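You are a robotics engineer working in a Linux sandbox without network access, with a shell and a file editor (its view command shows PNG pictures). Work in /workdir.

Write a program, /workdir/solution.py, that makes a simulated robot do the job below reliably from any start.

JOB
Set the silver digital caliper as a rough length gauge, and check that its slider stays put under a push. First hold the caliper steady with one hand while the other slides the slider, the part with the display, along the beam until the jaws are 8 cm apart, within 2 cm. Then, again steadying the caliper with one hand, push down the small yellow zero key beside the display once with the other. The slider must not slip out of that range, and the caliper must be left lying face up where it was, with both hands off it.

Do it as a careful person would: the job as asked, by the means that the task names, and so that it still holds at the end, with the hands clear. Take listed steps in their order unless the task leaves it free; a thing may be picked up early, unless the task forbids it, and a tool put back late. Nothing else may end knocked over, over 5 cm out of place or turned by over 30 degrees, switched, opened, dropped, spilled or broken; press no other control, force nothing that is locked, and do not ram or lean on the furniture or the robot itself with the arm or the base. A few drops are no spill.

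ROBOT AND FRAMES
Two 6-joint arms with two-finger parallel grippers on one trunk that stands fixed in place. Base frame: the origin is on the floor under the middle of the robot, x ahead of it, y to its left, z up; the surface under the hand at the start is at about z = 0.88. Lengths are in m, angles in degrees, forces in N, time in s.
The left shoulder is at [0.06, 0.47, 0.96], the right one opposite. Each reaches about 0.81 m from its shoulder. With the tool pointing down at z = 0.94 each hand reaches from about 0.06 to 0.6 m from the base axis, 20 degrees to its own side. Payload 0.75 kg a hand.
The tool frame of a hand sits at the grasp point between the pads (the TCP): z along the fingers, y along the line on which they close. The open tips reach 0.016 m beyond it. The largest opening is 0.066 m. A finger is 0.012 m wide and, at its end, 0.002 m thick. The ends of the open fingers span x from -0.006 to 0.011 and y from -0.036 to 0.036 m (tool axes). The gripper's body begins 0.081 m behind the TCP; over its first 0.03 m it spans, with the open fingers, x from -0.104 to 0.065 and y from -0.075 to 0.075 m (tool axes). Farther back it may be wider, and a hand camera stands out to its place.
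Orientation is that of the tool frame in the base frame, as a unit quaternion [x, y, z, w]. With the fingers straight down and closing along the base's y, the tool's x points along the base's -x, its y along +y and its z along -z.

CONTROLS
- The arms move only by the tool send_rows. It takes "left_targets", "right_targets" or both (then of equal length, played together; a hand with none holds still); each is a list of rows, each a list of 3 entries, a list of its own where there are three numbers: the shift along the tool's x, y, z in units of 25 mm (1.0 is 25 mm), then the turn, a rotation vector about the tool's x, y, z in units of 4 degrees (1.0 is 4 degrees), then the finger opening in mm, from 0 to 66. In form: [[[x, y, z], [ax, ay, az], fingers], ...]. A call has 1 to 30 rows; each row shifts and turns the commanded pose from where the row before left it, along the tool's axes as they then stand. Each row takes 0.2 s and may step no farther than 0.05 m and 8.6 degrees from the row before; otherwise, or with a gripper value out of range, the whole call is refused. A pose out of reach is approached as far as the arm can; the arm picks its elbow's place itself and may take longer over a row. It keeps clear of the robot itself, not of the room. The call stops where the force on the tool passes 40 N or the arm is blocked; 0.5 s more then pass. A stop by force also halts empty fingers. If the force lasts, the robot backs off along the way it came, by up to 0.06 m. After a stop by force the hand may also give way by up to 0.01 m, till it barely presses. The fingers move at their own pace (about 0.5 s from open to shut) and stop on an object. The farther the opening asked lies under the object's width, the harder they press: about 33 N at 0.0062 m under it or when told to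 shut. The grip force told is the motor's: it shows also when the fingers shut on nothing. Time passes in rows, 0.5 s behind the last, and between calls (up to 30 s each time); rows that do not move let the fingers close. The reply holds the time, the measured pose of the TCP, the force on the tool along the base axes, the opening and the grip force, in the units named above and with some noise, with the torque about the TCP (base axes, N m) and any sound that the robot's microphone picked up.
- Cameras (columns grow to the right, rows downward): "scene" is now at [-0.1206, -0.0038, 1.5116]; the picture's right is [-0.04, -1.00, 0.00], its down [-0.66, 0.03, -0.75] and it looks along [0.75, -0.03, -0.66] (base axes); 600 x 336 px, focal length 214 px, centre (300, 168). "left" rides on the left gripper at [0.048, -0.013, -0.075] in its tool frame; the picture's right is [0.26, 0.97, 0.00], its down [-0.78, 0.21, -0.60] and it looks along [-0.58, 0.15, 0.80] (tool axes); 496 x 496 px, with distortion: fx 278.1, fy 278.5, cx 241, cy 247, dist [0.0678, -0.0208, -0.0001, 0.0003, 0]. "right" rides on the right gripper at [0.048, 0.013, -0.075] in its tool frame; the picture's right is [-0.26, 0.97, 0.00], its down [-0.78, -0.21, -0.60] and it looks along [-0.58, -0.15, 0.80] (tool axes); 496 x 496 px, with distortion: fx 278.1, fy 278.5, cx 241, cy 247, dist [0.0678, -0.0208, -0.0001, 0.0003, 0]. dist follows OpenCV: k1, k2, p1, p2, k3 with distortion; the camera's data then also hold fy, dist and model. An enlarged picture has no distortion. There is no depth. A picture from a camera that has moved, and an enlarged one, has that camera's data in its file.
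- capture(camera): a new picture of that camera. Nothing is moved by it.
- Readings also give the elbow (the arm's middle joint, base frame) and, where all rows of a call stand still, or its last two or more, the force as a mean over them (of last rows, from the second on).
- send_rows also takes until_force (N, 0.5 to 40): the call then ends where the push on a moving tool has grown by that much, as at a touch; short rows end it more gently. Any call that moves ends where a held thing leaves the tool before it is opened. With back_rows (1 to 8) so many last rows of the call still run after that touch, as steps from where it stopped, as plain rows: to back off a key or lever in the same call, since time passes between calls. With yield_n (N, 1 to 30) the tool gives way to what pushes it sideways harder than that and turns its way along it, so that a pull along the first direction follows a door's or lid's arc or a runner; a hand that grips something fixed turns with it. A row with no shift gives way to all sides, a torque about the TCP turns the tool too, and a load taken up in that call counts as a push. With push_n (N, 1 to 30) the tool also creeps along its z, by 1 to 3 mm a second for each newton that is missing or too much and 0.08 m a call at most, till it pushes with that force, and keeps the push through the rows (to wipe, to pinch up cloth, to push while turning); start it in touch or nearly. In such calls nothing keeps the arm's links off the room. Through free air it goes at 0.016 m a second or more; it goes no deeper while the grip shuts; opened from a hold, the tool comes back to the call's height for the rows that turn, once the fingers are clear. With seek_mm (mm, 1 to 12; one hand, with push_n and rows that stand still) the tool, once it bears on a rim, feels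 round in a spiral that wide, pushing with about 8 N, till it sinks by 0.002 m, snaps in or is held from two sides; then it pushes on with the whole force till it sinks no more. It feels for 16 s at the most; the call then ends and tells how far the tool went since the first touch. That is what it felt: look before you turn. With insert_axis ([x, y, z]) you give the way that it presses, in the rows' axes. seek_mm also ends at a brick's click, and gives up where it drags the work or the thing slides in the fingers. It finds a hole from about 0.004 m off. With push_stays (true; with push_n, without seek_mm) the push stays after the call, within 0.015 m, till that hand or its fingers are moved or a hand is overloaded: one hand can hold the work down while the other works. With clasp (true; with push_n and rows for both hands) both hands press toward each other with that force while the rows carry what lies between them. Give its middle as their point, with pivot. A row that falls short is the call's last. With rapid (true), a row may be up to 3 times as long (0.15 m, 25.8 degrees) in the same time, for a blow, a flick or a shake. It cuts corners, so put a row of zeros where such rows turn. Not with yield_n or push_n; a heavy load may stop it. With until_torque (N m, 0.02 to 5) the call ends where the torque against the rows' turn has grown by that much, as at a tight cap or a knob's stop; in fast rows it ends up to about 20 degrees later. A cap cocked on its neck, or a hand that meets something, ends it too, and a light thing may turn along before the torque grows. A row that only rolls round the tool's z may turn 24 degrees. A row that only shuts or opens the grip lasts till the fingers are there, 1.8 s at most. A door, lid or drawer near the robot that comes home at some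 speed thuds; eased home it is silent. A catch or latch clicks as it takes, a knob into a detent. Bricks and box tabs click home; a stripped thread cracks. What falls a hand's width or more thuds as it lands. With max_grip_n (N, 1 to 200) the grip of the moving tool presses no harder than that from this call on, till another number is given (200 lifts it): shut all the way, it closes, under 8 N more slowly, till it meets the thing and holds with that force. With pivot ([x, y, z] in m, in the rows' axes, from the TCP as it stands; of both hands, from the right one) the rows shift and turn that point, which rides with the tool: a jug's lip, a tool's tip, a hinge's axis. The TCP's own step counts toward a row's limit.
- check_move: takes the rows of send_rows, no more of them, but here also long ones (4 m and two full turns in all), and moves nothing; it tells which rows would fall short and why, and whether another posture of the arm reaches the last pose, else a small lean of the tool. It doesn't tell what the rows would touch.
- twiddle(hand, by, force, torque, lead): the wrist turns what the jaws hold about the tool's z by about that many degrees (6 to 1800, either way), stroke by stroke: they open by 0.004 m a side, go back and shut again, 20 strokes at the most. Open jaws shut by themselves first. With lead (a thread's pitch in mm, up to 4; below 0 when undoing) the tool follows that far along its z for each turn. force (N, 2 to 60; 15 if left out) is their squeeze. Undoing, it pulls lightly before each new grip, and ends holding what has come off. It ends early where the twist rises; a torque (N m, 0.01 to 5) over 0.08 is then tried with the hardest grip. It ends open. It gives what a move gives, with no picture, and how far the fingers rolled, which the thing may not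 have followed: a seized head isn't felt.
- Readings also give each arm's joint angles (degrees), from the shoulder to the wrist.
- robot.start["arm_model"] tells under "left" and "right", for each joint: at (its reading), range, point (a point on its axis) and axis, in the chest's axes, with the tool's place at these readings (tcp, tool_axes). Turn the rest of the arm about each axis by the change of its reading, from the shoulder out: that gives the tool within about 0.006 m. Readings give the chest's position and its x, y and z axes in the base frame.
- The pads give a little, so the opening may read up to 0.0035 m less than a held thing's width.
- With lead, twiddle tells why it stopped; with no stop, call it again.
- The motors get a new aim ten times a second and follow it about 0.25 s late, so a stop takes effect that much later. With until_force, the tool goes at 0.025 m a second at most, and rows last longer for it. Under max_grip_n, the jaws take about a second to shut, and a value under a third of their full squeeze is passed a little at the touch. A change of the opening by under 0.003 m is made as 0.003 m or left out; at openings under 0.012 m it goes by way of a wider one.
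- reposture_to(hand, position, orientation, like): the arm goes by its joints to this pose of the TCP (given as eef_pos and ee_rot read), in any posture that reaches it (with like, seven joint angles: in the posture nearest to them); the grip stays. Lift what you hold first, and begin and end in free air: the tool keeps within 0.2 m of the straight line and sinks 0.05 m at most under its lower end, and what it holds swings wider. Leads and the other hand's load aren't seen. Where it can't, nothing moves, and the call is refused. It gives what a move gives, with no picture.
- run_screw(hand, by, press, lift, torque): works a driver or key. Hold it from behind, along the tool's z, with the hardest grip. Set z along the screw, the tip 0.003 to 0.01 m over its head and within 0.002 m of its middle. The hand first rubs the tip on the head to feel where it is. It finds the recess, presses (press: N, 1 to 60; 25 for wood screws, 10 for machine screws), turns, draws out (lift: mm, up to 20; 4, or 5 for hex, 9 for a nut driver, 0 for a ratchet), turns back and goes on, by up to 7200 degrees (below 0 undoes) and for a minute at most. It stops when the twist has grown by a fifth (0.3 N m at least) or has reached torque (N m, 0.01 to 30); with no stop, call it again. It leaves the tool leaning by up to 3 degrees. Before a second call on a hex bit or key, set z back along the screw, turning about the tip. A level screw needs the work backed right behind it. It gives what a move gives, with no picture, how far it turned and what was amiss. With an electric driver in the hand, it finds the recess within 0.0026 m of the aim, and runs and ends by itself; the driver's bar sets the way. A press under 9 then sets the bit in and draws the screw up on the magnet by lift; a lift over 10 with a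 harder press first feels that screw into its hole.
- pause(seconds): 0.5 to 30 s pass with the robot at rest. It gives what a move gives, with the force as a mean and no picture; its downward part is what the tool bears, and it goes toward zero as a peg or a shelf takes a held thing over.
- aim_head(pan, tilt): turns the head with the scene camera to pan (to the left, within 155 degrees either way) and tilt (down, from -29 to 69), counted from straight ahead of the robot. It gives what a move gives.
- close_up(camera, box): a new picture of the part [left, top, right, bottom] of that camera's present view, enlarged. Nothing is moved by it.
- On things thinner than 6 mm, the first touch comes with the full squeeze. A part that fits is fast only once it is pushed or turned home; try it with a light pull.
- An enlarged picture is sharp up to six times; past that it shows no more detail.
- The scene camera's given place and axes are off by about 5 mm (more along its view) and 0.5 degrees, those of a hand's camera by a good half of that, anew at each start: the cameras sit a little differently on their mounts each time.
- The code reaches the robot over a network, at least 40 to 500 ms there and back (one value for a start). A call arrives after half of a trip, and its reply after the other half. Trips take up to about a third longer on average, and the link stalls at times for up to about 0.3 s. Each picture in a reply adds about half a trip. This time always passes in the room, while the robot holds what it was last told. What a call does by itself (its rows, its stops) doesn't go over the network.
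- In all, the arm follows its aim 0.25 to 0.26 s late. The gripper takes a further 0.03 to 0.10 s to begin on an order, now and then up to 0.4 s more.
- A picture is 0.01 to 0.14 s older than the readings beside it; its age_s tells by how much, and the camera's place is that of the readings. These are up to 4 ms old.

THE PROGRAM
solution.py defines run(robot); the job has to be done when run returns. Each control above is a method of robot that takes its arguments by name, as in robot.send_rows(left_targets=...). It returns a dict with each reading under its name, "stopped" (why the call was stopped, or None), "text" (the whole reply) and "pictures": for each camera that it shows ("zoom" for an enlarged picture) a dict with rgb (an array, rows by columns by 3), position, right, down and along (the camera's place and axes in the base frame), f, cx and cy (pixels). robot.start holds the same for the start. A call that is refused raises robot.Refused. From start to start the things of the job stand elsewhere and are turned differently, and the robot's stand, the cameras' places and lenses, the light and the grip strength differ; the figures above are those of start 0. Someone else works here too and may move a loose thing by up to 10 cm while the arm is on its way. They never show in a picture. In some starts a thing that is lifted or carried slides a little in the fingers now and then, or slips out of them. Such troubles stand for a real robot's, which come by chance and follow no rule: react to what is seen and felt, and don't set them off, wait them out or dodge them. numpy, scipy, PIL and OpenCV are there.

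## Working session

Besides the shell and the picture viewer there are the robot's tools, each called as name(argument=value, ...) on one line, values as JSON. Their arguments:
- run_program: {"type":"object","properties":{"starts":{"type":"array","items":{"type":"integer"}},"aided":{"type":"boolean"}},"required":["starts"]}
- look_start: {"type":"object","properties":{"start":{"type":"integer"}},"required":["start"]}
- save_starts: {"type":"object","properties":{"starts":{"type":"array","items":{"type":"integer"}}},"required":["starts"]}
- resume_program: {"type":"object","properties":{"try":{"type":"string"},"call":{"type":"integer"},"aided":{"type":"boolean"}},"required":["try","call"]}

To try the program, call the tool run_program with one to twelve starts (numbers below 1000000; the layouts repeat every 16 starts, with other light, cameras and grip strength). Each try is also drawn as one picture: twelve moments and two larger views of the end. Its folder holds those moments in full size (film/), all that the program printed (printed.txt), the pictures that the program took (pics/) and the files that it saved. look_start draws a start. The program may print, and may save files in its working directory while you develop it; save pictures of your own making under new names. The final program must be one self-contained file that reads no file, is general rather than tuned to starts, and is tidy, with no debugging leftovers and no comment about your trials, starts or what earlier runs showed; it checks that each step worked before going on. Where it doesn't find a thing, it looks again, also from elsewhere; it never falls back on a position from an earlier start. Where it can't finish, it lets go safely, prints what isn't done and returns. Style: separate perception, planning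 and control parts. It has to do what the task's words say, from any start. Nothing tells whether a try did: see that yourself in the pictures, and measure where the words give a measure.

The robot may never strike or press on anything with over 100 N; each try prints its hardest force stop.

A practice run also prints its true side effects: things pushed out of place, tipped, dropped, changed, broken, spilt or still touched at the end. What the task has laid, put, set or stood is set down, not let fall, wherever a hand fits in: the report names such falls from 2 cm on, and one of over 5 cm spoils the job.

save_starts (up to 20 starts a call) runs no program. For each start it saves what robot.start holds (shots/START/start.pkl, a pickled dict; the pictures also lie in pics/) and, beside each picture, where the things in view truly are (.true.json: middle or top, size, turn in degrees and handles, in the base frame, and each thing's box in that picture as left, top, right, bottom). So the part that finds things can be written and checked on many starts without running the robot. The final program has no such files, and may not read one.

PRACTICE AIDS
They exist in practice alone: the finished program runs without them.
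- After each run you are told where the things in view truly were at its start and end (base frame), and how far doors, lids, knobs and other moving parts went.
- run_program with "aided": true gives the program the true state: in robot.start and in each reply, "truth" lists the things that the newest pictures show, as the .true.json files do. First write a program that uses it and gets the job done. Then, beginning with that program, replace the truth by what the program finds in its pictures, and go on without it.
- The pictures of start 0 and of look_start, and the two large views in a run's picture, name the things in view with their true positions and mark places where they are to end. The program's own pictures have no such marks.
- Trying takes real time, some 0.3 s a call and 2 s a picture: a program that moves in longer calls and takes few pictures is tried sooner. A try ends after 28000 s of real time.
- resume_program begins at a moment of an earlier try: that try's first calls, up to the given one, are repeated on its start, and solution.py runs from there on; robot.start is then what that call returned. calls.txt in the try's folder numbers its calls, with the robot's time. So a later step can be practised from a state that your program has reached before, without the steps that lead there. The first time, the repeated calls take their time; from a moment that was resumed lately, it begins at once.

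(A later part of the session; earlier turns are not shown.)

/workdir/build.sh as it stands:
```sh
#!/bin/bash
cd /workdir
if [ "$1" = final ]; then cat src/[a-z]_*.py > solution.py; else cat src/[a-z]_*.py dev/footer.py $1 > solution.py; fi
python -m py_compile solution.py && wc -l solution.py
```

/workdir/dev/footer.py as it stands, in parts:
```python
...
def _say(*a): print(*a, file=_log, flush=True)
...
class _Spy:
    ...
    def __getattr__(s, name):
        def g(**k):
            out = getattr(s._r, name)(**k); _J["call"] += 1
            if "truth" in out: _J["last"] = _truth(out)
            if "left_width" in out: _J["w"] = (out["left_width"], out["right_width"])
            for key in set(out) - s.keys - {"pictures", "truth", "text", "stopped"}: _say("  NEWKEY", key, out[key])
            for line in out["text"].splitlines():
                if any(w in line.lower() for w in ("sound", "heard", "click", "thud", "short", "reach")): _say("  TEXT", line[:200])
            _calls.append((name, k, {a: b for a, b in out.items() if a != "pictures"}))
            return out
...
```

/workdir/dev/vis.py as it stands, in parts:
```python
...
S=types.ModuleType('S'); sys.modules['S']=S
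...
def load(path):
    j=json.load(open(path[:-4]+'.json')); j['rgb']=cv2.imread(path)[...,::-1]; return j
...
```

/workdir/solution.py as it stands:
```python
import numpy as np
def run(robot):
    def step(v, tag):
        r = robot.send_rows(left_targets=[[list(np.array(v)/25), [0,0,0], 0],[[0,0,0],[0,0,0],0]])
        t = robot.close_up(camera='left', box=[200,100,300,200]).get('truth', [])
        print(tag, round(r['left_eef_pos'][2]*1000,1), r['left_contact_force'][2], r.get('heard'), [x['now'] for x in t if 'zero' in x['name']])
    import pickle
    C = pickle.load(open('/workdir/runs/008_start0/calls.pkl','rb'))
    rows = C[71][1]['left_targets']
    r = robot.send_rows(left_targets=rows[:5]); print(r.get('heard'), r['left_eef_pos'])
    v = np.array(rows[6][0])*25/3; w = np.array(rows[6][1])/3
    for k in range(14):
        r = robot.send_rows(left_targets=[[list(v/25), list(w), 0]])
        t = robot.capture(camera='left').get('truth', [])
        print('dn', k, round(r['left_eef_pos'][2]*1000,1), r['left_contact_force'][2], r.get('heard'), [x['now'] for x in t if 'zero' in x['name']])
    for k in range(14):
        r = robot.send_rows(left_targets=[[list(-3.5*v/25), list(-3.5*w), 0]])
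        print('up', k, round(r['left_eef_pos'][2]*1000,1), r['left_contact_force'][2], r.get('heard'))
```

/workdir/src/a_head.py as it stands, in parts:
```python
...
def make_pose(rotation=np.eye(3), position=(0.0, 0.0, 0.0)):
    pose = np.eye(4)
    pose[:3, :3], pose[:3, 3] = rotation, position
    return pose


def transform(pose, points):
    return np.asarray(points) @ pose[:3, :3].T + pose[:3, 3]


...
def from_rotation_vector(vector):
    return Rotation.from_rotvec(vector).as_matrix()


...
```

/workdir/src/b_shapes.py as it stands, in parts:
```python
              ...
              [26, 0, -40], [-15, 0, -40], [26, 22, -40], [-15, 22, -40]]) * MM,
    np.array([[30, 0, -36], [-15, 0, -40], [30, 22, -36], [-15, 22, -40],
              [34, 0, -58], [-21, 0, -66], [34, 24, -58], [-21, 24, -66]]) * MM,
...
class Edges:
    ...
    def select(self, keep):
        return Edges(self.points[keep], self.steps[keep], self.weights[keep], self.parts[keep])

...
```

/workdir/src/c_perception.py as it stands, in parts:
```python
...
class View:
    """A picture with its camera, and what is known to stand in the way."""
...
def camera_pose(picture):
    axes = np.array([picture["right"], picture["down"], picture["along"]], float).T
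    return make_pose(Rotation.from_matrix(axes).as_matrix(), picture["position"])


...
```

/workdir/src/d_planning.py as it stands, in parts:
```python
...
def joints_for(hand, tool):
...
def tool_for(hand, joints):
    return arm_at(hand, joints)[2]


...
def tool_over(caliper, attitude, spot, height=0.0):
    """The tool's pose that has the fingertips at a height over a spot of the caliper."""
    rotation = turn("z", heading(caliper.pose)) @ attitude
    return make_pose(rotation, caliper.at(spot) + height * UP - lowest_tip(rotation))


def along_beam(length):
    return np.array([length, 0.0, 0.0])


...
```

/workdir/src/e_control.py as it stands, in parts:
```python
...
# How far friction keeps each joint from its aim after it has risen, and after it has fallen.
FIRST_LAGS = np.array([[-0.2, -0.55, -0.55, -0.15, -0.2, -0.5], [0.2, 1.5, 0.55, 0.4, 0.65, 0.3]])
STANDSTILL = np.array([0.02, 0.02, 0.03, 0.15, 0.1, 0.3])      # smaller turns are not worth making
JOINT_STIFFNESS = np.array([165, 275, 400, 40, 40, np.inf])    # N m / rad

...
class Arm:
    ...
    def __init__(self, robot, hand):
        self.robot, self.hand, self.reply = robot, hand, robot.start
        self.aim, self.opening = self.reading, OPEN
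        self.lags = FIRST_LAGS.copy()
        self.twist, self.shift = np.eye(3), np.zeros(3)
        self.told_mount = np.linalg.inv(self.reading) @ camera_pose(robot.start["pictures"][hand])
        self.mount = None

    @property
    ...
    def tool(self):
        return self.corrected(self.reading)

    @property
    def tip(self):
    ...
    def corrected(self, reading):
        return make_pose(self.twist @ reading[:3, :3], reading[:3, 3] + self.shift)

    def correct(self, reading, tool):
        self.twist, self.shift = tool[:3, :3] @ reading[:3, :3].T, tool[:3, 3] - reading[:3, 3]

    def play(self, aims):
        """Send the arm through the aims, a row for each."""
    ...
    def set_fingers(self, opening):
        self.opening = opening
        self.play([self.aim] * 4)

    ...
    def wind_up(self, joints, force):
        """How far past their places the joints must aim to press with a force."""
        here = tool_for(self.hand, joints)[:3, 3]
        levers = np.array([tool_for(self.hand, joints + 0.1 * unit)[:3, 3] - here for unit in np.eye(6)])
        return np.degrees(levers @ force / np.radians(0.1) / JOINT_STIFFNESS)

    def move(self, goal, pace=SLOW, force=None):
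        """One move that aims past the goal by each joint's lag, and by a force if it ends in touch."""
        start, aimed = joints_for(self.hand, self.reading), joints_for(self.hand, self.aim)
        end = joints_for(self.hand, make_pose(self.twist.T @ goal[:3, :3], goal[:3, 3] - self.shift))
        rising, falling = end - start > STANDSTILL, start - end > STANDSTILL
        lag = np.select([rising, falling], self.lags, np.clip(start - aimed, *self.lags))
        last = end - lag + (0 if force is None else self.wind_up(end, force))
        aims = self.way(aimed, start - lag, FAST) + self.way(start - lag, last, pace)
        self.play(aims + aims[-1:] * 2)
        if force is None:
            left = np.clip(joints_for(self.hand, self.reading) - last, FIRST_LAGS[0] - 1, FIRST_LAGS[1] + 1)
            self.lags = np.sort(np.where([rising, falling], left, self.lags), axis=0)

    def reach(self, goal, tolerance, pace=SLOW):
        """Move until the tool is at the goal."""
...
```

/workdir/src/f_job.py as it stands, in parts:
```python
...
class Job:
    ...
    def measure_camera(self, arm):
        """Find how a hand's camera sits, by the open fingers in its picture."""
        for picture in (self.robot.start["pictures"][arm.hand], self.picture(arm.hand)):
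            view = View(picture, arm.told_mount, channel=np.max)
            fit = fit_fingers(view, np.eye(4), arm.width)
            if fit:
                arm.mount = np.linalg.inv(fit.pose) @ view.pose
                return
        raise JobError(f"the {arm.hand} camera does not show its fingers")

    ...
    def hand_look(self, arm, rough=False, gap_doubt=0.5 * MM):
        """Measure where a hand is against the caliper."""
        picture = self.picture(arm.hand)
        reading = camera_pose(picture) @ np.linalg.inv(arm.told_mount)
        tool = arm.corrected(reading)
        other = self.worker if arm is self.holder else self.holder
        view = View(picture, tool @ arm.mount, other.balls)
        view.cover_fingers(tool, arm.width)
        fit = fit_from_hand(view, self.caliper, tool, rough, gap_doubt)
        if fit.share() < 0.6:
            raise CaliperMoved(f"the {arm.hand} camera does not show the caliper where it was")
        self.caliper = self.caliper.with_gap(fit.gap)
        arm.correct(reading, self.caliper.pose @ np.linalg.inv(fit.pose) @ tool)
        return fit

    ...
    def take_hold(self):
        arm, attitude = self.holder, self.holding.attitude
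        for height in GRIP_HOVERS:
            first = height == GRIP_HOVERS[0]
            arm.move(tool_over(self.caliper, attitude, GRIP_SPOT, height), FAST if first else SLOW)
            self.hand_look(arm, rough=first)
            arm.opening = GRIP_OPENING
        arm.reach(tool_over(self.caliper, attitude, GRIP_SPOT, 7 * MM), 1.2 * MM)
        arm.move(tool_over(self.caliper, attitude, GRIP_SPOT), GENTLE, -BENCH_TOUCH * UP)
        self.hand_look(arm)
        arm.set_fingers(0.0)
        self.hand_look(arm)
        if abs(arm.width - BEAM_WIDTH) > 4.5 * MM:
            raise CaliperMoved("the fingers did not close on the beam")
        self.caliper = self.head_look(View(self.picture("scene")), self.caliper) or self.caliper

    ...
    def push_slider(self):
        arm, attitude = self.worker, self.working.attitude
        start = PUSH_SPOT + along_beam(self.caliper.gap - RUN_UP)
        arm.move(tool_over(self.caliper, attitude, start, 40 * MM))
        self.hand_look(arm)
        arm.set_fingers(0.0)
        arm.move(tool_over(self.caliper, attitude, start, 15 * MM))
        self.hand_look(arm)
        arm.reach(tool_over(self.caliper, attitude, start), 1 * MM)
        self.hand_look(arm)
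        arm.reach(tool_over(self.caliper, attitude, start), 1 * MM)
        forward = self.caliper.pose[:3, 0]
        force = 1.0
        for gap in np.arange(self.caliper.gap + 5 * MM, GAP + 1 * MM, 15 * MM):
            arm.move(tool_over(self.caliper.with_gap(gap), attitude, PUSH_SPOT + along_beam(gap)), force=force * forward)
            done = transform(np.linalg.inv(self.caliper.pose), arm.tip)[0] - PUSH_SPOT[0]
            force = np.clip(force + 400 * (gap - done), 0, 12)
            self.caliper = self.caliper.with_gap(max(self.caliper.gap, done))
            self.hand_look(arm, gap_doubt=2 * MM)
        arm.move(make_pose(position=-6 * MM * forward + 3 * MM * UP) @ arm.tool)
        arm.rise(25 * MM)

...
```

```bash
cd /workdir/dev; cat > t_lag.py <<'E'
from vis import *
def series(run,h):
    C=pickle.load(open(f'/workdir/runs/{run}/calls.pkl','rb'))
    s=int(run.split('start')[1]); d=pickle.load(open(f'/workdir/shots/{s}/start.pkl','rb'))
    P=lambda o:S.make_pose(S.Rotation.from_quat(o[h+'_ee_rot']).as_matrix(),o[h+'_eef_pos'])
    aim=P(d); out=[]
    for i,(name,k,o) in enumerate(C):
        if name=='send_rows':
            A=[]
            for r in k.get(h+'_targets',[]):
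                aim=aim@S.make_pose(S.from_rotation_vector(np.radians(np.array(r[1])*4)),np.array(r[0])*.025); A.append(S.joints_for(h,aim))
            out.append((i+1,o['time'],np.array(A),S.joints_for(h,aim),S.joints_for(h,P(o))))
    return out
if __name__=='__main__':
  for h,lo,hi in (('left',30,39),('left',56,72),('right',10,20)):
    o=series(sys.argv[1],h)
    for a,b in zip(o[:-1],o[1:]):
        if lo<=b[0]<=hi: print(h[0],b[0],len(b[2]),'moved',b[4]-a[4],'lag',b[4]-b[3])
E
python t_lag.py 008_start0
```

```text
l 30 10 moved [ 0.65 -0.13  7.24  2.63 -6.55  4.65] lag [-0.15  1.63 -0.41 -0.44  0.42 -0.27]
l 32 4 moved [ 0.03 -0.06  0.06  0.23 -0.15  0.05] lag [-0.12  1.57 -0.34 -0.21  0.27 -0.23]
l 33 6 moved [ 0.13  0.86  2.11 -0.79 -3.59  1.68] lag [-0.06 -0.55 -0.52 -0.3   0.48 -0.09]
l 35 6 moved [ 0.05  0.94  2.1  -0.67 -3.32  0.88] lag [-0.   -0.59 -0.25 -0.28  0.14 -0.06]
l 36 4 moved [-0.08  0.14 -0.17  0.09  0.45 -0.06] lag [ 0.01 -0.48  0.46 -0.17 -0.09 -0.09]
l 37 4 moved [-0.05  0.   -0.32 -0.1  -0.02  0.12] lag [-0.05  1.74  0.25 -0.26  0.24  0.03]
l 39 6 moved [-1.32  1.62 -2.25  1.06  0.66 -2.17] lag [ 0.37 -0.42  0.58 -0.29 -0.17  0.47]
l 56 21 moved [ -9.59  15.55 -20.13   5.43   5.21 -12.26] lag [ 0.18 -0.39  0.37 -0.34  0.04  0.45]
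l 58 4 moved [-0.13  0.19 -0.35  0.31  0.25 -0.13] lag [ 0.04 -0.2   0.03 -0.03  0.28  0.33]
l 59 8 moved [-0.2   0.37  4.03 -0.98 -5.78 -0.15] lag [ 0.06 -0.52 -0.5  -0.2   0.41  0.22]
l 60 4 moved [ 0.12  0.19 -0.03  0.56  0.03 -0.24] lag [-0.24 -0.46 -0.72 -0.1   0.6  -0.13]
l 61 4 moved [ 0.01 -0.02  0.42  0.05 -0.32  0.11] lag [-0.23  1.67 -0.51  0.19  0.48 -0.49]
l 62 4 moved [-0.    0.07 -0.36 -0.18  0.38  0.42] lag [-0.22  1.79  0.22  0.31  0.29 -0.31]
l 64 6 moved [ 0.02  0.11  1.47 -0.39 -2.15  0.49] lag [ 0.16 -0.51 -0.51  0.01  0.42  0.1 ]
l 66 5 moved [-0.09  0.    0.04 -0.09  0.04  0.07] lag [ 0.19  1.85 -0.89 -0.45  0.9   0.83]
l 67 4 moved [-0.3  -0.08  0.69  0.61 -0.87 -1.15] lag [-0.08  1.83 -0.57 -0.08  0.52  0.07]
l 68 4 moved [ 0.22 -0.09 -0.01 -0.38  0.18  0.99] lag [-0.28  1.71  0.52  0.29  0.08 -0.27]
l 69 5 moved [ 0.13  0.28 -0.49 -0.16  0.13  0.2 ] lag [-0.2  -0.34  0.33  0.11  0.    0.15]
l 70 4 moved [-0.06 -0.03  0.36  0.44  0.26 -0.74] lag [-0.05  1.96 -0.4   0.18  0.19 -0.25]
l 71 4 moved [-0.04 -0.05 -0.37 -0.36 -0.    0.48] lag [-0.06  2.05  0.14  0.19  0.7  -0.11]
l 72 14 moved [ 0.01  0.31  0.45 -0.13 -0.68  0.1 ] lag [-0.06 -1.09 -1.01 -0.06  0.17  0.11]
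r 10 13 moved [ -0.07   1.62   8.61   2.04 -10.58  -1.12] lag [-0.21 -0.53 -0.3   0.19  0.59 -0.16]
r 12 8 moved [ 0.08  1.15  3.49  1.1  -4.84 -1.83] lag [-0.14 -0.9   0.    0.42  0.14 -0.31]
r 14 5 moved [ 0.02  0.9   0.11 -0.02 -0.19 -0.11] lag [-0.03 -0.77 -0.06  0.48  0.28 -0.29]
r 15 4 moved [-0.    0.02  0.03 -0.11 -0.19  0.09] lag [ 0.16  0.37 -0.09  0.41  0.23 -0.2 ]
r 16 4 moved [-0.11 -0.03  0.06 -0.12 -0.05  0.1 ] lag [ 0.23  0.49 -0.07  0.26  0.13 -0.1 ]
r 17 4 moved [-0.03 -0.03  0.06  0.01 -0.01 -0.04] lag [ 0.27  0.58  0.01  0.28  0.03 -0.14]
r 18 4 moved [-0.27  0.09 -0.42  0.24  0.45 -0.15] lag [ 0.04  0.76  0.22  0.37  0.14 -0.3 ]
r 19 4 moved [ 0.35 -0.15  0.34  0.05 -0.49  0.1 ] lag [-0.23  0.79 -0.07  0.5   0.08 -0.2 ]
r 20 9 moved [-0.05  0.61  0.33  0.43 -0.33 -0.58] lag [ 0.11 -0.99 -0.44  0.77  0.48 -0.21]
```

```bash
cd /workdir; python - <<'E'
s=open('src/e_control.py').read()
s=s.replace('''FIRST_LAGS = np.array([[-0.2, -0.55, -0.55, -0.15, -0.2, -0.5], [0.2, 1.5, 0.55, 0.4, 0.65, 0.3]])
STANDSTILL = np.array([0.02, 0.02, 0.03, 0.15, 0.1, 0.3])      # smaller turns are not worth making
''','''FIRST_LAGS = np.array([[-0.2, -0.55, -0.45, -0.2, -0.15, -0.3], [0.2, 1.65, 0.45, 0.2, 0.5, 0.3]])
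READING_NOISE = np.array([0.06, 0.1, 0.2, 0.4, 0.3, 0.6])
''')
s=s.replace('''        rising, falling = end - start > STANDSTILL, start - end > STANDSTILL
        lag = np.select([rising, falling], self.lags, np.clip(start - aimed, *self.lags))
''','''        lag = np.clip(start - aimed, *self.lags)
        sure = np.clip(np.array([end - start, start - end]) / READING_NOISE, 0, 1)
        lag += np.sum(sure * (self.lags - lag), axis=0)
''')
s=s.replace('''            left = np.clip(joints_for(self.hand, self.reading) - last, FIRST_LAGS[0] - 1, FIRST_LAGS[1] + 1)
            self.lags = np.sort(np.where([rising, falling], left, self.lags), axis=0)
''','''            now = joints_for(self.hand, self.reading)
            turned = np.array([now - start, start - now]) > 3 * READING_NOISE
            self.lags += 0.4 * turned * np.clip(now - last - self.lags, -0.5, 0.5)
            self.lags.sort(axis=0)
''')
s=s.replace('''        self.told_mount = np.linalg.inv(self.reading) @ camera_pose(robot.start["pictures"][hand])
        self.mount = None
''','''        self.mount = np.linalg.inv(self.reading) @ camera_pose(robot.start["pictures"][hand])
''')
s=s.replace('''        return self.corrected(self.reading)

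''','''        return self.corrected(self.reading)

''')
s=s.replace('''    def correct(self, reading, tool):
        self.twist, self.shift = tool[:3, :3] @ reading[:3, :3].T, tool[:3, 3] - reading[:3, 3]
''','''    def correct(self, tool):
        """Take in where the tool has been seen to be."""
        reading = self.reading
        self.twist, self.shift = tool[:3, :3] @ reading[:3, :3].T, tool[:3, 3] - reading[:3, 3]
''')
open('src/e_control.py','w').write(s)
s=open('src/f_job.py').read()
s=s.replace("View(picture, arm.told_mount, channel=np.max)","View(picture, arm.mount, channel=np.max)")
s=s.replace('''        reading = camera_pose(picture) @ np.linalg.inv(arm.told_mount)
        tool = arm.corrected(reading)
''','''        tool = arm.tool
''').replace("arm.correct(reading, self","arm.correct(self")
s=s.replace("arm.reach(tool_over(self.caliper, attitude, GRIP_SPOT, 7 * MM), 1.2 * MM)\n        ","")
s=s.replace("arm.reach(tool_over(self.caliper, attitude, start), 1 * MM)\n        self.hand_look(arm)\n        arm.reach(tool_over(self.caliper, attitude, start), 1 * MM)","arm.move(tool_over(self.caliper, attitude, start))\n        self.hand_look(arm)")
open('src/f_job.py','w').write(s)
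s=open('src/b_shapes.py').read()
s=s.replace("[[30, 0, -36], [-15, 0, -40], [30, 22, -36]","[[27.5, 0, -36], [-15, 0, -40], [27.5, 22, -36]")
open('src/b_shapes.py','w').write(s)
s=open('dev/footer.py').read()
s=s.replace('''            for key in set(out) - s.keys - {"pictures", "truth", "text", "stopped"}: _say("  NEWKEY", key, out[key])\n''','')
open('dev/footer.py','w').write(s)
E
cat > dev/x_press.py <<'E'

def press_key(self):
    arm, attitude = self.worker, self.working.attitude
    def over_key(height, du=0, dv=0):
        return tool_over(self.caliper, attitude, KEY_SPOT + along_beam(self.caliper.gap) + [du*MM, dv*MM, 0], height)
    arm.move(over_key(KEY_HOVERS[0])); self.hand_look(arm); arm.set_fingers(0.0)
    arm.move(over_key(16*MM)); self.hand_look(arm)
    res = []
    for rep in range(3):
      for pace, F in ((0.5, 3), (1, 3), (2, 7), (4, 7), (8, 7)):
        arm.move(over_key(5*MM))
        if rep == 0 and pace == .5: self.hand_look(arm)
        arm.move(over_key(-1*MM), pace*MM, -F*UP); a = arm.reply.get('heard')
        arm.move(over_key(16*MM)); b = arm.reply.get('heard')
        print(pace, F, a, '|', b)
Job.press_key = press_key
E
./build.sh dev/x_press.py
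```

```text
1020 solution.py
```

run_program(starts=[0,5], aided=true)

```text
start 0: the program ran to its end; ended at 258 s after 109 calls; force stops 0; side effects: none; picture: runs/010_start0/film.png
truly, at the start (base frame, m): digital caliper middle [0.429, 0.016, 0.884], turned -91.0 degrees; caliper slider middle [0.441, 0.093, 0.889], slid to -0.0 (shut 0.0, open 0.15); caliper power key middle [0.432, 0.11, 0.897], slid to -0.0 (shut 0.0, open 0.001); steel block middle [0.595, 0.21, 0.89], turned -90.0 degrees; aluminium block middle [0.59, 0.295, 0.895], turned -90.0 degrees; vise knob middle [0.62, 0.41, 0.913], turned to -0.0 degrees (shut 0.0, open 360.0)
truly, at the end (base frame, m): digital caliper middle [0.429, 0.016, 0.885], turned -91.0 degrees; caliper slider middle [0.439, 0.01, 0.888], slid to 0.0829 (shut 0.0, open 0.15); caliper zero key middle [0.43, 0.007, 0.896], slid to -0.0 (shut 0.0, open 0.001); aluminium block middle [0.59, 0.295, 0.895], turned -90.0 degrees; caliper power key middle [0.43, 0.027, 0.896], slid to -0.0 (shut 0.0, open 0.001); steel block middle [0.595, 0.21, 0.89], turned -90.0 degrees; vise knob middle [0.62, 0.41, 0.913], turned to -0.0 degrees (shut 0.0, open 360.0); caliper lock screw middle [0.46, 0.018, 0.885], turned to 0.0 degrees (shut 0.0, open 180.0); flange nut middle [0.639, -0.25, 0.89], turned 77.0 degrees
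truly, parts that move: caliper slider slides from 0 (shut) to 150 (open) mm: -0 at the start, -0 to 83.2 on the way, 82.9 at the end; caliper power key slides from 0 (shut) to 1 (open) mm: -0 at the start, -0 to -0 on the way, -0 at the end; vise knob turns from 0 (shut) to 360 (open) degrees: -0 at the start, -0 to -0 on the way, -0 at the end; caliper zero key slides from 0 (shut) to 1 (open) mm: -0 at the start, -0 to 1 on the way, -0 at the end; short bolt's clamp plate slides from 0 (shut) to 66 (open) mm: 11 at the start, 11 to 11 on the way, 11 at the end; pink grinding wheel turns from 0 (shut) to 360 (open) degrees: -0 at the start, -0 to -0 on the way, -0 at the end; caliper lock screw turns from 0 (shut) to 180 (open) degrees: 0 at the start, 0 to 0 on the way, 0 at the end
0.5 3 click, click | None
1 3 click | None
2 7 click | None
4 7 click | None
8 7 click | None
0.5 3 click | None
1 3 click | None
2 7 click | None
4 7 click | None
8 7 click | None
0.5 3 click | None
1 3 click | None
2 7 click | None
4 7 click | None
8 7 click | None

start 5: the program ran to its end; ended at 263 s after 109 calls; force stops 0; side effects: none; picture: runs/010_start5/film.png
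truly, at the start (base frame, m): digital caliper middle [0.363, -0.08, 0.884], turned -63.0 degrees; caliper slider middle [0.337, -0.007, 0.889], slid to -0.0 (shut 0.0, open 0.15); caliper zero key middle [0.33, -0.014, 0.896], slid to -0.0 (shut 0.0, open 0.001); caliper power key middle [0.321, 0.004, 0.897], slid to -0.0 (shut 0.0, open 0.001); caliper lock screw middle [0.352, 0.01, 0.886], turned to 0.0 degrees (shut 0.0, open 180.0); flange nut middle [0.589, -0.2, 0.89], turned 77.0 degrees; short clamp bolt middle [0.592, -0.184, 0.891], turned 77.0 degrees; short bolt's clamp plate middle [0.61, -0.169, 0.892], slid to 0.011 (shut 0.0, open 0.066); steel block middle [0.545, 0.26, 0.89], turned -90.0 degrees; grinder switch middle [0.636, 0.075, 0.905], turned to -12.0 degrees (shut -12.0, open 12.0); small plastic bag middle [0.656, -0.059, 0.883]; small brass washer middle [0.672, -0.107, 0.883], turned -90.0 degrees; large brass washer middle [0.671, -0.106, 0.881], turned -90.0 degrees
truly, at the end (base frame, m): digital caliper middle [0.363, -0.079, 0.885], turned -63.0 degrees; caliper slider middle [0.375, -0.079, 0.888], slid to 0.082 (shut 0.0, open 0.15); caliper zero key middle [0.368, -0.086, 0.896], slid to -0.0 (shut 0.0, open 0.001); caliper power key middle [0.359, -0.068, 0.896], slid to -0.0 (shut 0.0, open 0.001); aluminium block middle [0.54, 0.345, 0.895], turned -90.0 degrees; caliper lock screw middle [0.39, -0.062, 0.885], turned to 0.0 degrees (shut 0.0, open 180.0); steel block middle [0.545, 0.26, 0.89], turned -90.0 degrees; vise knob middle [0.57, 0.459, 0.913], turned to -0.0 degrees (shut 0.0, open 360.0); nylon offcut middle [0.581, -0.258, 0.881], turned -65.0 degrees; flange nut middle [0.589, -0.2, 0.89], turned 77.0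 degrees; short clamp bolt middle [0.592, -0.184, 0.891], turned 77.0 degrees; front handwheel grip middle [0.554, -0.558, 0.934], turned to 0.0 degrees (shut 0.0, open 360.0); brass block middle [0.63, 0.355, 0.892], turned -90.0 degrees; short bolt's clamp plate middle [0.61, -0.169, 0.892], slid to 0.011 (shut 0.0, open 0.066)
truly, parts that move: caliper slider slides from 0 (shut) to 150 (open) mm: -0 at the start, -0 to 82 on the way, 82 at the end; caliper zero key slides from 0 (shut) to 1 (open) mm: -0 at the start, -0 to 1 on the way, -0 at the end; caliper power key slides from 0 (shut) to 1 (open) mm: -0 at the start, -0 to -0 on the way, -0 at the end; caliper lock screw turns from 0 (shut) to 180 (open) degrees: 0 at the start, 0 to 0 on the way, 0 at the end; short bolt's clamp plate slides from 0 (shut) to 66 (open) mm: 11 at the start, 11 to 11 on the way, 11 at the end; grinder switch turns from -12 (shut) to 12 (open) degrees: -12 at the start, -12 to -12 on the way, -12 at the end; vise knob turns from 0 (shut) to 360 (open) degrees: -0 at the start, -0 to -0 on the way, -0 at the end; front handwheel grip turns from 0 (shut) to 360 (open) degrees: 0 at the start, 0 to 0 on the way, 0 at the end
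0.5 3 click | None
1 3 click | None
2 7 click | None
4 7 click | None
8 7 click, click | None
0.5 3 click | None
1 3 click | None
2 7 click | None
4 7 click | None
8 7 click | None
0.5 3 click | None
1 3 click, click | None
2 7 click | None
4 7 click | None
8 7 click | None
```

```bash
cd /workdir; grep -A14 "== press_key" runs/010_start0/dev.log | cut -c1-170; cat > dev/x_press.py <<'E'

def press_key(self):
    arm, attitude = self.worker, self.working.attitude
    def over_key(height, du=0, dv=0):
        return tool_over(self.caliper, attitude, KEY_SPOT + along_beam(self.caliper.gap) + [du*MM, dv*MM, 0], height)
    arm.move(over_key(KEY_HOVERS[0])); self.hand_look(arm); arm.set_fingers(0.0)
    arm.move(over_key(16*MM)); self.hand_look(arm)
    n = lambda: (arm.reply.get('heard') or '').count('click')
    for rep in range(14):
        arm.move(over_key(4*MM))
        if rep % 5 == 0: self.hand_look(arm)
        q = joints_for(arm.hand, arm.aim); out = []
        dq = joints_for(arm.hand, over_key(3.4*MM)) - joints_for(arm.hand, over_key(4*MM))
        dw = arm.wind_up(q, -0.5*UP); clicked = 0
        for k in range(24):
            q = q + (dw if clicked else dq)
            arm.play([tool_for(arm.hand, q)]); c = n(); clicked += bool(clicked or c)
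            out.append(f"{transform(np.linalg.inv(self.caliper.pose), arm.tip)[2]*1e3:.1f}" + '*'*c)
            if clicked > 8: break
        arm.move(over_key(16*MM))
        print(' '.join(out), '|', n())
Job.press_key = press_key
E
./build.sh dev/x_press.py
```

```text
1026 solution.py
```

run_program(starts=[5], aided=true)

```text
start 5: the program ran to its end; ended at 552 s after 401 calls; force stops 0; side effects: none; picture: runs/011_start5/film.png
truly, at the start (base frame, m): digital caliper middle [0.363, -0.08, 0.884], turned -63.0 degrees; caliper slider middle [0.337, -0.007, 0.889], slid to -0.0 (shut 0.0, open 0.15); caliper zero key middle [0.33, -0.014, 0.896], slid to -0.0 (shut 0.0, open 0.001); caliper power key middle [0.321, 0.004, 0.897], slid to -0.0 (shut 0.0, open 0.001); caliper lock screw middle [0.352, 0.01, 0.886], turned to 0.0 degrees (shut 0.0, open 180.0); flange nut middle [0.589, -0.2, 0.89], turned 77.0 degrees; short clamp bolt middle [0.592, -0.184, 0.891], turned 77.0 degrees; short bolt's clamp plate middle [0.61, -0.169, 0.892], slid to 0.011 (shut 0.0, open 0.066); steel block middle [0.545, 0.26, 0.89], turned -90.0 degrees; grinder switch middle [0.636, 0.075, 0.905], turned to -12.0 degrees (shut -12.0, open 12.0); small plastic bag middle [0.656, -0.059, 0.883]; small brass washer middle [0.672, -0.107, 0.883], turned -90.0 degrees; large brass washer middle [0.671, -0.106, 0.881], turned -90.0 degrees
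truly, at the end (base frame, m): digital caliper middle [0.366, -0.078, 0.885], turned -63.0 degrees; caliper slider middle [0.378, -0.079, 0.888], slid to 0.0827 (shut 0.0, open 0.15); caliper zero key middle [0.371, -0.086, 0.896], slid to -0.0 (shut 0.0, open 0.001); caliper power key middle [0.362, -0.068, 0.896], slid to -0.0 (shut 0.0, open 0.001); aluminium block middle [0.54, 0.345, 0.895], turned -90.0 degrees; caliper lock screw middle [0.393, -0.062, 0.885], turned to 0.0 degrees (shut 0.0, open 180.0); steel block middle [0.545, 0.26, 0.89], turned -90.0 degrees; vise knob middle [0.57, 0.459, 0.913], turned to -0.0 degrees (shut 0.0, open 360.0); flange nut middle [0.589, -0.2, 0.89], turned 77.0 degrees; short clamp bolt middle [0.592, -0.184, 0.891], turned 77.0 degrees; front handwheel grip middle [0.554, -0.558, 0.934], turned to 0.0 degrees (shut 0.0, open 360.0); brass block middle [0.63, 0.355, 0.892], turned -90.0 degrees; short bolt's clamp plate middle [0.61, -0.169, 0.892], slid to 0.011 (shut 0.0, open 0.066)
truly, parts that move: caliper slider slides from 0 (shut) to 150 (open) mm: -0 at the start, -0 to 82.7 on the way, 82.7 at the end; caliper zero key slides from 0 (shut) to 1 (open) mm: -0 at the start, -0 to 1 on the way, -0 at the end; caliper power key slides from 0 (shut) to 1 (open) mm: -0 at the start, -0 to -0 on the way, -0 at the end; caliper lock screw turns from 0 (shut) to 180 (open) degrees: 0 at the start, 0 to 0 on the way, 0 at the end; short bolt's clamp plate slides from 0 (shut) to 66 (open) mm: 11 at the start, 11 to 11 on the way, 11 at the end; grinder switch turns from -12 (shut) to 12 (open) degrees: -12 at the start, -12 to -12 on the way, -12 at the end; vise knob turns from 0 (shut) to 360 (open) degrees: -0 at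 the start, -0 to -0 on the way, -0 at the end; front handwheel grip turns from 0 (shut) to 360 (open) degrees: 0 at the start, 0 to 0 on the way, 0 at the end
12.5 12.1 11.6 10.6 10.1 8.9 8.5 8.4 8.1 7.9* 7.4 7.3 7.2 7.3 7.2 7.1 7.0 7.1 | 0
16.0 15.4 15.0 14.1 14.1 13.4 13.4 13.5 13.7 14.0 14.1 14.1 13.7 13.7 13.5 13.4 13.4 13.2 13.0 13.0 12.5 11.6 11.4 11.4 | 0
11.8 11.4 10.9 10.2 9.7 9.5 9.1 7.7* 7.6 7.6 7.5 7.5 7.4 7.5 7.4 7.4 | 0
11.7 11.3 11.1 10.7 9.6 9.1 8.8 7.7* 7.5 7.5 7.5 7.5 7.5 7.4 7.4 7.2 | 0
18.0 16.9 15.5 15.3 15.4 14.9 14.7 14.4 14.0 12.9 12.4 12.0 11.0 9.7 9.4 8.8 8.6 8.3 8.3 8.1* 7.7 7.5 7.2 7.4 | 0
10.4 10.0 9.7 9.3 8.8 8.7 8.4 8.1 7.4* 7.2 6.9 6.9 6.9 7.0 7.0 7.0 7.0 | 0
16.1 15.8 13.8 13.6 12.1 11.7 11.5 11.2 11.1 10.6 10.2 9.8 9.4 9.4 8.1 7.7* 7.3 7.2 7.1 7.3 7.2 7.2 6.9 6.9 | 0
18.2 17.9 17.5 17.0 16.2 15.0 14.7 14.1 13.9 13.6 13.6 13.2 12.6 12.2 11.7 10.4 10.0 9.5 9.1 8.6 7.5 7.3 7.1 7.0 | 0
18.6 15.9 15.7 15.5 15.2 14.7 14.0 13.5 12.7 12.3 12.1 11.7 11.2 10.6 9.9 9.5 9.0 8.5 6.9 6.6 6.4 6.2 6.2 6.2 | 0
6.7 6.7 6.7 6.7 6.7 6.7 6.5 6.5 6.1 6.1 6.1 6.1 6.1 6.2 6.2 6.2 6.2 6.2 6.2 6.2 6.3 6.2 6.1 6.2 | 0
7.0 6.6 6.2 5.8 5.7 5.9 5.9 5.5 5.4 5.4 5.4 5.4 5.5 5.5 5.5 5.7 5.6 5.6 5.6 5.6 5.7 5.6 5.7 5.7 | 0
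5.8 5.6 6.0 5.9 6.1 6.0 6.0 6.0 5.7 5.6 5.6 5.6 5.6 5.6 5.7 5.6 5.6 5.6 5.6 5.5 5.4 5.5 5.5 5.5 | 0
16.0 15.7 15.5 13.6 13.4 13.1 12.9 12.5 12.0 11.5 10.3 9.8 9.3 8.9 8.4 6.2 5.8 5.7 5.7 5.7 5.5 5.5 5.6 5.7 | 0
16.6 14.7 14.4 14.4 14.6 14.5 14.6 14.3 14.0 13.7 13.4 11.9 10.7 10.5 9.6 9.2 8.1 7.6 7.4 7.1 7.1 5.8 5.9 5.8 | 0
```

```bash
cd /workdir; grep -A60 "== press_key" runs/011_start5/dev.log | cut -c1-170 | grep -v TEXT; ls runs/010_start0 | head -3; cat runs/010_start0/dev.log | wc
```

```text
calls.pkl
calls.txt
dev.log
    117    2118   10732
```

```bash
cd /workdir; grep -v TEXT runs/011_start5/dev.log | cut -c1-170 | tail -52
```

```text
  LOOK16 hand b145/145 h0/0 s155/183 t5/5 st [ 0.2 -0.  -0.1 -0.1  0.   0.1  0. ] gap 64.6 tip [66.2 -3.7  1.3] was [65.9 -3.8  1.5] slider=66.9 zero=-0.0 power=-0.0 lock
78s c41 l tip [80.1 -3.4  2.9] err [-1.  -1.4 -1. ] 0.3 F [-13.2   1.    1.1] w 0.0 push 2.4 
  LOOK17 hand b133/133 h0/0 s148/178 t0/0 st [ 0.   0.  -0.  -0.2  0.   0.2 -0.1] gap 78.7 tip [80.5 -3.1  1.5] was [80.2 -3.4  2. ] slider=80.8 zero=-0.0 power=-0.0 lock
81s c43 l tip [74.4 -4.6  1.4] err [ 0.1 -1.5 -3. ] 0.4 F [20.7 -2.2 -1.9] w 0.0  
84s c44 l tip [72.2 -5.  22.8] err [-1.2 -0.3 -3.5] 0.3 F [ 3.6  0.5 -8.1] w 0.0  
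== survey
86s c45 l tip [ 8.3 -0.6 71.5] err [-1.7 -0.6  1.5] 0.3 F [18.5 -2.4  1.1] w 0.0  
  LOOK18 hand b122/122 h120/120 s235/237 t6/6 st [-0.5 -0.4  0.1  0.5  0.2 -1.   0.5] gap 80.6 tip [ 8.1 -3.3 75.4] was [ 8.6 -1.6 72.7] slider=81.0 zero=-0.0 lock=0.0 po
94s c48 l tip [115.1 -13.3  48.1] err [ 0.2 -1.8 -1.4] 0.5 F [-23.4   2.   -4.2] w 65.9  
  LOOK19 hand b88/88 h0/0 s306/332 t0/0 st [-0.3 -0.   0.3 -0.8 -0.2 -0.2 -0. ] gap 80.6 tip [115.7 -10.8  48.6] was [115.1 -13.3  48.1] slider=81.0 zero=-0.0 power=-0.0 
100s c51 l tip [117.  -11.   25.7] err [1.  0.5 0.1] 0.1 F [ 2.  -0.3  5.8] w 0.0  
  LOOK20 hand b95/95 h0/0 s200/236 t0/0 st [ 0.1  0.2 -0.1  0.1 -0.2  0.4  0. ] gap 80.6 tip [116.5 -10.8  24.5] was [117.  -11.   25.7] slider=81.0 zero=-0.0 power=-0.0 
103s c53 l tip [116.4 -11.2  13.7] err [-0.   0.3  0.1] 0.2 F [1.7 0.2 5.2] w 0.0  
  LOOK21 hand b102/102 h0/0 s219/254 t0/0 st [ 0.4  0.2 -0.   0.1  0.1  0.2 -0. ] gap 80.6 tip [116.9 -11.6  13.2] was [116.4 -11.2  13.7] slider=81.0 zero=-0.0 power=-0.
127s c73 l tip [116.8 -11.9  18.7] err [ 0.9 -0.4 -6.8] 0.2 F [ 2.5 -0.  -8.5] w 0.0  
128s c74 l tip [117.  -12.1  16. ] err [ 0.5 -0.6  2.4] 0.3 F [19.8 -2.7  2.3] w 0.0  
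158s c99 l tip [115.5  -9.8  20.6] err [-0.4  1.7 -4.9] 0.5 F [-0.6  1.9 -8. ] w 0.0  
160s c100 l tip [116.6 -10.   12.3] err [ 0.2  1.5 -1.3] 0.1 F [ 1.6 -0.4  4.7] w 0.0  
181s c117 l tip [114.9 -10.1  19.4] err [-0.9  1.4 -6.1] 0.7 F [ 1.1 -0.2 -8.5] w 0.0  
183s c118 l tip [115.5  -9.7  12.5] err [-0.9  1.8 -1.1] 0.4 F [ 3.  -0.8  5.6] w 0.0  
204s c135 l tip [114.4  -9.3  21.2] err [-1.5  2.1 -4.4] 0.1 F [ 3.9 -0.1 -8. ] w 0.0  
206s c136 l tip [117.3  -9.4  18.1] err [0.8 2.1 4.5] 0.5 F [-12.2   0.9   1.6] w 0.0  
236s c161 l tip [115.7  -9.2  22.1] err [-0.2  2.2 -3.5] 0.4 F [ 3.1 -0.  -7.6] w 0.0  
238s c162 l tip [115.5  -9.1  12.3] err [-1.   2.3 -1.3] 0.4 F [-4.4  0.8  2.9] w 0.0  
  LOOK22 hand b102/102 h0/0 s205/238 t0/0 st [ 0.5  0.2 -0.1 -0.  -0.   0.2  0. ] gap 80.6 tip [115.6  -9.1  11.8] was [115.5  -9.1  12.3] slider=81.2 zero=-0.0 power=-0.
261s c181 l tip [114.6  -9.5  21.9] err [-1.4  2.  -3.7] 0.1 F [ 1.9 -0.6 -7.8] w 0.0  
263s c182 l tip [118.2  -9.   17.4] err [1.6 2.4 3.8] 0.8 F [0.7 0.6 4.9] w 0.0  
293s c207 l tip [113.5  -8.4  22.2] err [-2.4  3.1 -3.3] 0.2 F [ 3.3  0.5 -7.6] w 0.0  
295s c208 l tip [117.2  -6.4  20.3] err [0.6 5.  6.6] 1.1 F [-3.4  0.1  4.5] w 0.0  
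325s c233 l tip [113.6  -5.1  20.7] err [-2.3  6.3 -4.8] 0.5 F [ 1.6 -0.7 -8.6] w 0.0  
328s c234 l tip [118.3  -4.9  19.1] err [1.7 6.5 5.4] 1.3 F [3.4 0.1 5.7] w 0.0  
358s c259 l tip [114.4  -6.1  23.3] err [-1.4  5.4 -2.2] 0.6 F [ 0.6  0.9 -8. ] w 0.0  
360s c260 l tip [113.6  -3.8   6.9] err [-2.6  7.5 -6.6] 1.1 F [ 6.5 -0.4  7.4] w 0.0  
390s c285 l tip [114.4  -3.2  23.2] err [-1.4  8.2 -2.4] 0.8 F [ 0.5  1.5 -9.2] w 0.0  
392s c286 l tip [113.2  -3.1   8.5] err [-3.1  8.4 -5. ] 0.9 F [3.1 0.2 5.2] w 0.0  
  LOOK23 hand b104/104 h0/0 s177/205 t0/5 st [ 0.4  0.2 -0.2  0.2 -0.   0.3  0. ] gap 80.6 tip [112.9  -3.7   7.7] was [113.2  -3.1   8.5] slider=81.9 zero=-0.0 power=-0.
423s c312 l tip [114.7  -2.9  19.9] err [-1.2  8.4 -5.7] 0.7 F [-17.6   2.9  -3.3] w 0.0  
424s c313 l tip [112.   -2.9   5.9] err [-4.2  8.5 -7.6] 1.5 F [-5.4  0.9  4.3] w 0.0  
454s c338 l tip [113.7  -3.4  22.6] err [-2.2  8.1 -2.9] 0.7 F [ 1.2  1.  -7.9] w 0.0  
457s c339 l tip [116.3  -1.8  16.2] err [-0.1  9.6  2.6] 1.2 F [-7.9  1.6  3. ] w 0.0  
487s c364 l tip [113.1  -1.6  20.9] err [-2.7  9.9 -4.7] 0.6 F [ 1.8  1.1 -7.9] w 0.0  
489s c365 l tip [116.3  -3.1  16.8] err [-0.2  8.4  3.2] 1.2 F [-8.1  1.9  2.6] w 0.0  
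519s c390 l tip [112.3  -4.8  23.4] err [-3.6  6.7 -2.1] 0.7 F [ 1.4  0.9 -7.5] w 0.0  
== survey
522s c391 l tip [ 3.5  7.9 64.3] err [-6.2  7.8 -5.6] 1.3 F [18.9 -1.7  1.8] w 0.0  
  LOOK24 hand b120/120 h170/170 s223/223 t7/7 st [-1.1 -1.1 -0.1  1.   0.7 -0.8  0.8] gap 82.3 tip [ 3.   3.8 67.3] was [ 3.   7.5 65. ] slider=82.7 zero=-0.0 lock=0.0 po
== let_go
529s c394 l tip [ -1.6   9.9 117.3] err [-2.4  6.1  0.1] 0.7 F [ 3.5 -0.7 -8. ] w 65.9  
539s c396 l tip [-299.9   79.6  199.7] err [-8.7  5.1 -0.2] 1.1 F [9.7 4.8 5.9] w 65.9  
546s c398 r tip [215.   -4.3  76.6] err [-0.6 -0.3 -1.4] 0.3 F [ 1.2 -2.  -9.8] w 36.3  
550s c399 r tip [ 254.5 -212.8  229.4] err [ 0.3 -2.7  4.1] 1.3 F [-2.3 11.4  7.6] w 65.9  
  LOOK25 head b210/210 h188/188 s325/326 t49/49 st [-1.2 -1.2 -0.4  0.2  0.2  0.3  0.1] gap 82.6 at [371.  -81.1 888.9] yaw -62.9 slider=82.7 zero=-0.0 power=-0.0 lock=0.
```

```bash
cd /workdir/dev; cat > t_lag2.py <<'E'
from t_lag import *
run=sys.argv[1]
o=series(run,'left')
C=pickle.load(open(f'/workdir/runs/{run}/calls.pkl','rb'))
for a,b in zip(o[:-1],o[1:]):
    if b[0]>50 and len(b[2])>1 : print(b[0],len(b[2]),'lag',b[4]-b[3])
np.set_printoptions(precision=4)
for i in (56,57,70,71): print(C[i][1])
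for i in range(74,98): 
    b=[x for x in o if x[0]==i+1][0]; print(i+1,np.round(b[4]-b[3],2),C[i][2]['left_contact_force'],C[i][2]['left_joint angles'])
E
python t_lag2.py 011_start5
```

```text
51 7 lag [ 0.2  -0.48 -0.51 -0.01  0.37  0.27]
53 5 lag [ 0.09 -0.59 -0.29  0.22  0.36 -0.15]
73 8 lag [-0.12  2.06  0.4   0.61 -0.36 -0.56]
74 4 lag [-0.03  1.27 -0.49 -0.23  0.37  0.39]
99 6 lag [ 0.29  1.76  0.51  0.31 -0.24 -0.51]
100 6 lag [ 0.27 -0.45 -0.42  0.01  0.31  0.18]
117 8 lag [ 0.25  1.87  0.51  0.2  -0.04 -0.29]
118 6 lag [ 0.26 -0.61 -0.11  0.13  0.29 -0.27]
135 8 lag [ 0.29  1.43  1.6   0.67 -0.96 -0.74]
136 6 lag [ 0.29 -0.77  0.26  0.16  0.43  0.05]
161 8 lag [ 0.23  1.72  1.01  0.81 -0.61 -0.74]
162 6 lag [ 0.29 -0.78  0.28  0.55 -0.02 -0.52]
181 8 lag [ 0.27  1.39  1.92  0.86 -1.27 -0.94]
182 6 lag [ 0.32 -0.92  0.53  0.54 -0.27 -0.25]
207 8 lag [ 0.41  1.09  2.34  0.77 -1.43 -0.83]
208 6 lag [ 0.49 -1.47  1.55  0.72 -0.52 -0.46]
233 8 lag [ 0.68  1.15  2.4   0.91 -1.51 -1.01]
234 6 lag [ 0.63 -1.33  1.36  0.7  -0.65 -0.63]
259 8 lag [ 0.64  1.26  1.65  0.45 -0.93 -0.54]
260 6 lag [ 0.67 -0.91  0.66  0.59 -0.42 -0.27]
285 8 lag [ 0.78  1.24  1.95  0.95 -1.06 -0.91]
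286 7 lag [ 0.86 -1.24  1.29  0.39 -0.84 -0.4 ]
312 7 lag [ 0.82 -0.89  2.54  1.2  -1.64 -1.04]
313 5 lag [ 0.8  -1.02  1.33  0.84 -0.45 -0.69]
338 8 lag [ 0.93  0.86  3.08  0.95 -1.97 -1.22]
339 7 lag [ 1.06 -1.38  1.88  0.2  -0.74 -0.37]
364 8 lag [ 1.15  0.77  3.38  0.67 -2.17 -0.67]
365 7 lag [ 1.1  -1.76  2.87  0.47 -1.29 -0.68]
390 8 lag [ 1.15  0.43  3.44  0.62 -1.87 -0.83]
391 11 lag [ 1.29  0.43  1.77  0.2  -0.7  -0.16]
392 4 lag [ 1.2   0.1   2.29  0.67 -1.2  -0.48]
394 12 lag [ 1.25  0.38  2.65  0.36 -1.44 -0.35]
395 30 lag [ 2.24 -0.32  1.69 -0.46 -1.68  1.86]
396 13 lag [ 2.94 -0.5   1.6  -0.41 -1.44  2.76]
{'left_targets': [[[-0.009736313423305276, -0.011563418986288987, 0.018606433586194626], [-0.0002589085737911279, -0.0010475938578858482, 0.0007153965414138505], 0.0]]}
{'left_targets': [[[-0.009745772705471722, -0.011589938042959602, 0.018588254554456896], [-0.0002566223718894322, -0.0010767380214326213, 0.0007231094646049455], 0.0]]}
{'left_targets': [[[-0.016225383794941095, -0.03098265473495676, 0.024989710217622196], [0.03558051588994534, -0.00800892247201833, 9.794083123508218e-05], 0.0]]}
{'left_targets': [[[-0.016197731201108567, -0.03096242947539185, 0.025005368959489793], [0.035587907409137816, -0.007993446326418494, 9.887518992534798e-05], 0.0]]}
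75 [-0.01  1.2  -0.49 -0.27  0.43  0.45] [6.9, -17.9, -0.4] [68.4, 41.2, 0.0, 62.2, -30.8, 51.1, -74.4]
76 [-0.03  1.27 -0.66 -0.29  0.66  0.41] [6.8, -17.8, 1.0] [68.3, 41.1, 0.0, 62.4, -30.9, 51.0, -74.2]
77 [-0.02  1.23 -0.63 -0.29  0.67  0.42] [6.4, -18.6, 0.2] [68.3, 41.1, 0.0, 62.5, -30.9, 50.9, -74.2]
78 [ 0.    1.09 -0.29 -0.21  0.37  0.28] [5.4, -16.3, 0.6] [68.3, 41.1, 0.0, 62.7, -31.0, 50.7, -74.0]
79 [ 0.01  1.04 -0.31 -0.24  0.43  0.32] [5.7, -17.1, 0.4] [68.3, 41.1, 0.0, 62.8, -31.0, 50.6, -74.0]
80 [ 0.02  0.96 -0.14 -0.21  0.35  0.28] [5.3, -17.0, 0.6] [68.3, 41.0, 0.0, 62.9, -31.1, 50.5, -73.9]
81 [ 0.03  0.88 -0.12 -0.23  0.4   0.32] [5.4, -16.2, 0.8] [68.3, 41.0, 0.0, 63.0, -31.1, 50.5, -73.9]
82 [ 0.03  0.87 -0.24 -0.27  0.54  0.29] [2.9, -8.7, 0.1] [68.3, 41.0, 0.0, 63.0, -31.1, 50.4, -73.9]
83 [ 0.05  0.79 -0.21 -0.3   0.44  0.43] [3.0, -10.8, 0.0] [68.3, 41.0, 0.0, 63.0, -31.2, 50.4, -73.8]
84 [ 0.02  0.72 -0.17 -0.08  0.4   0.13] [2.2, -9.2, 0.8] [68.3, 41.0, 0.0, 63.0, -31.2, 50.3, -73.7]
85 [ 0.06  0.66 -0.2  -0.27  0.34  0.27] [1.9, -7.8, 1.1] [68.3, 41.0, 0.0, 63.1, -31.2, 50.2, -73.7]
86 [ 0.07  0.63 -0.27 -0.31  0.42  0.34] [1.6, -6.8, 1.2] [68.3, 41.0, 0.0, 63.1, -31.2, 50.2, -73.7]
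87 [ 0.11  0.61 -0.21 -0.15  0.27  0.24] [2.1, -9.7, 1.5] [68.2, 41.0, 0.0, 63.2, -31.3, 49.9, -73.5]
88 [ 0.13  0.57 -0.22 -0.17  0.2   0.26] [4.6, -13.4, 2.4] [68.2, 40.9, 0.0, 63.3, -31.4, 49.8, -73.5]
89 [ 0.13  0.55 -0.26 -0.19  0.25  0.3 ] [5.0, -12.0, 1.7] [68.2, 40.9, 0.0, 63.3, -31.4, 49.7, -73.5]
90 [ 0.14  0.5  -0.26 -0.22  0.3   0.34] [1.9, -9.3, 2.8] [68.2, 40.9, 0.0, 63.3, -31.4, 49.7, -73.5]
91 [ 0.15  0.45 -0.24 -0.18  0.2   0.28] [3.9, -11.8, 2.5] [68.2, 40.9, 0.0, 63.4, -31.4, 49.6, -73.4]
92 [ 0.16  0.38 -0.2  -0.19  0.22  0.3 ] [3.8, -10.2, 1.5] [68.2, 40.9, 0.0, 63.4, -31.4, 49.6, -73.4]
93 [ 0.16  0.36 -0.24 -0.21  0.27  0.34] [3.4, -9.9, 2.8] [68.2, 40.9, 0.0, 63.5, -31.5, 49.6, -73.4]
94 [ 0.17  0.34 -0.31 -0.25  0.35  0.41] [-0.5, 1.0, 1.4] [68.2, 40.9, 0.0, 63.5, -31.5, 49.5, -73.3]
95 [ 0.17  0.39 -0.46 -0.28  0.57  0.39] [4.0, -11.6, 2.9] [68.2, 40.9, 0.0, 63.6, -31.6, 49.4, -73.1]
96 [ 0.16  0.23 -0.08 -0.16  0.28  0.19] [4.5, -11.8, 2.7] [68.2, 40.9, 0.0, 63.9, -31.7, 49.2, -73.0]
97 [ 0.15  0.28 -0.27 -0.23  0.52  0.31] [1.4, -2.0, 0.9] [68.2, 40.9, 0.0, 63.9, -31.7, 49.2, -73.0]
98 [ 0.15  0.24 -0.33 -0.27  0.6   0.36] [-0.4, 1.4, 2.4] [68.2, 40.9, 0.0, 63.9, -31.7, 49.2, -73.0]
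```

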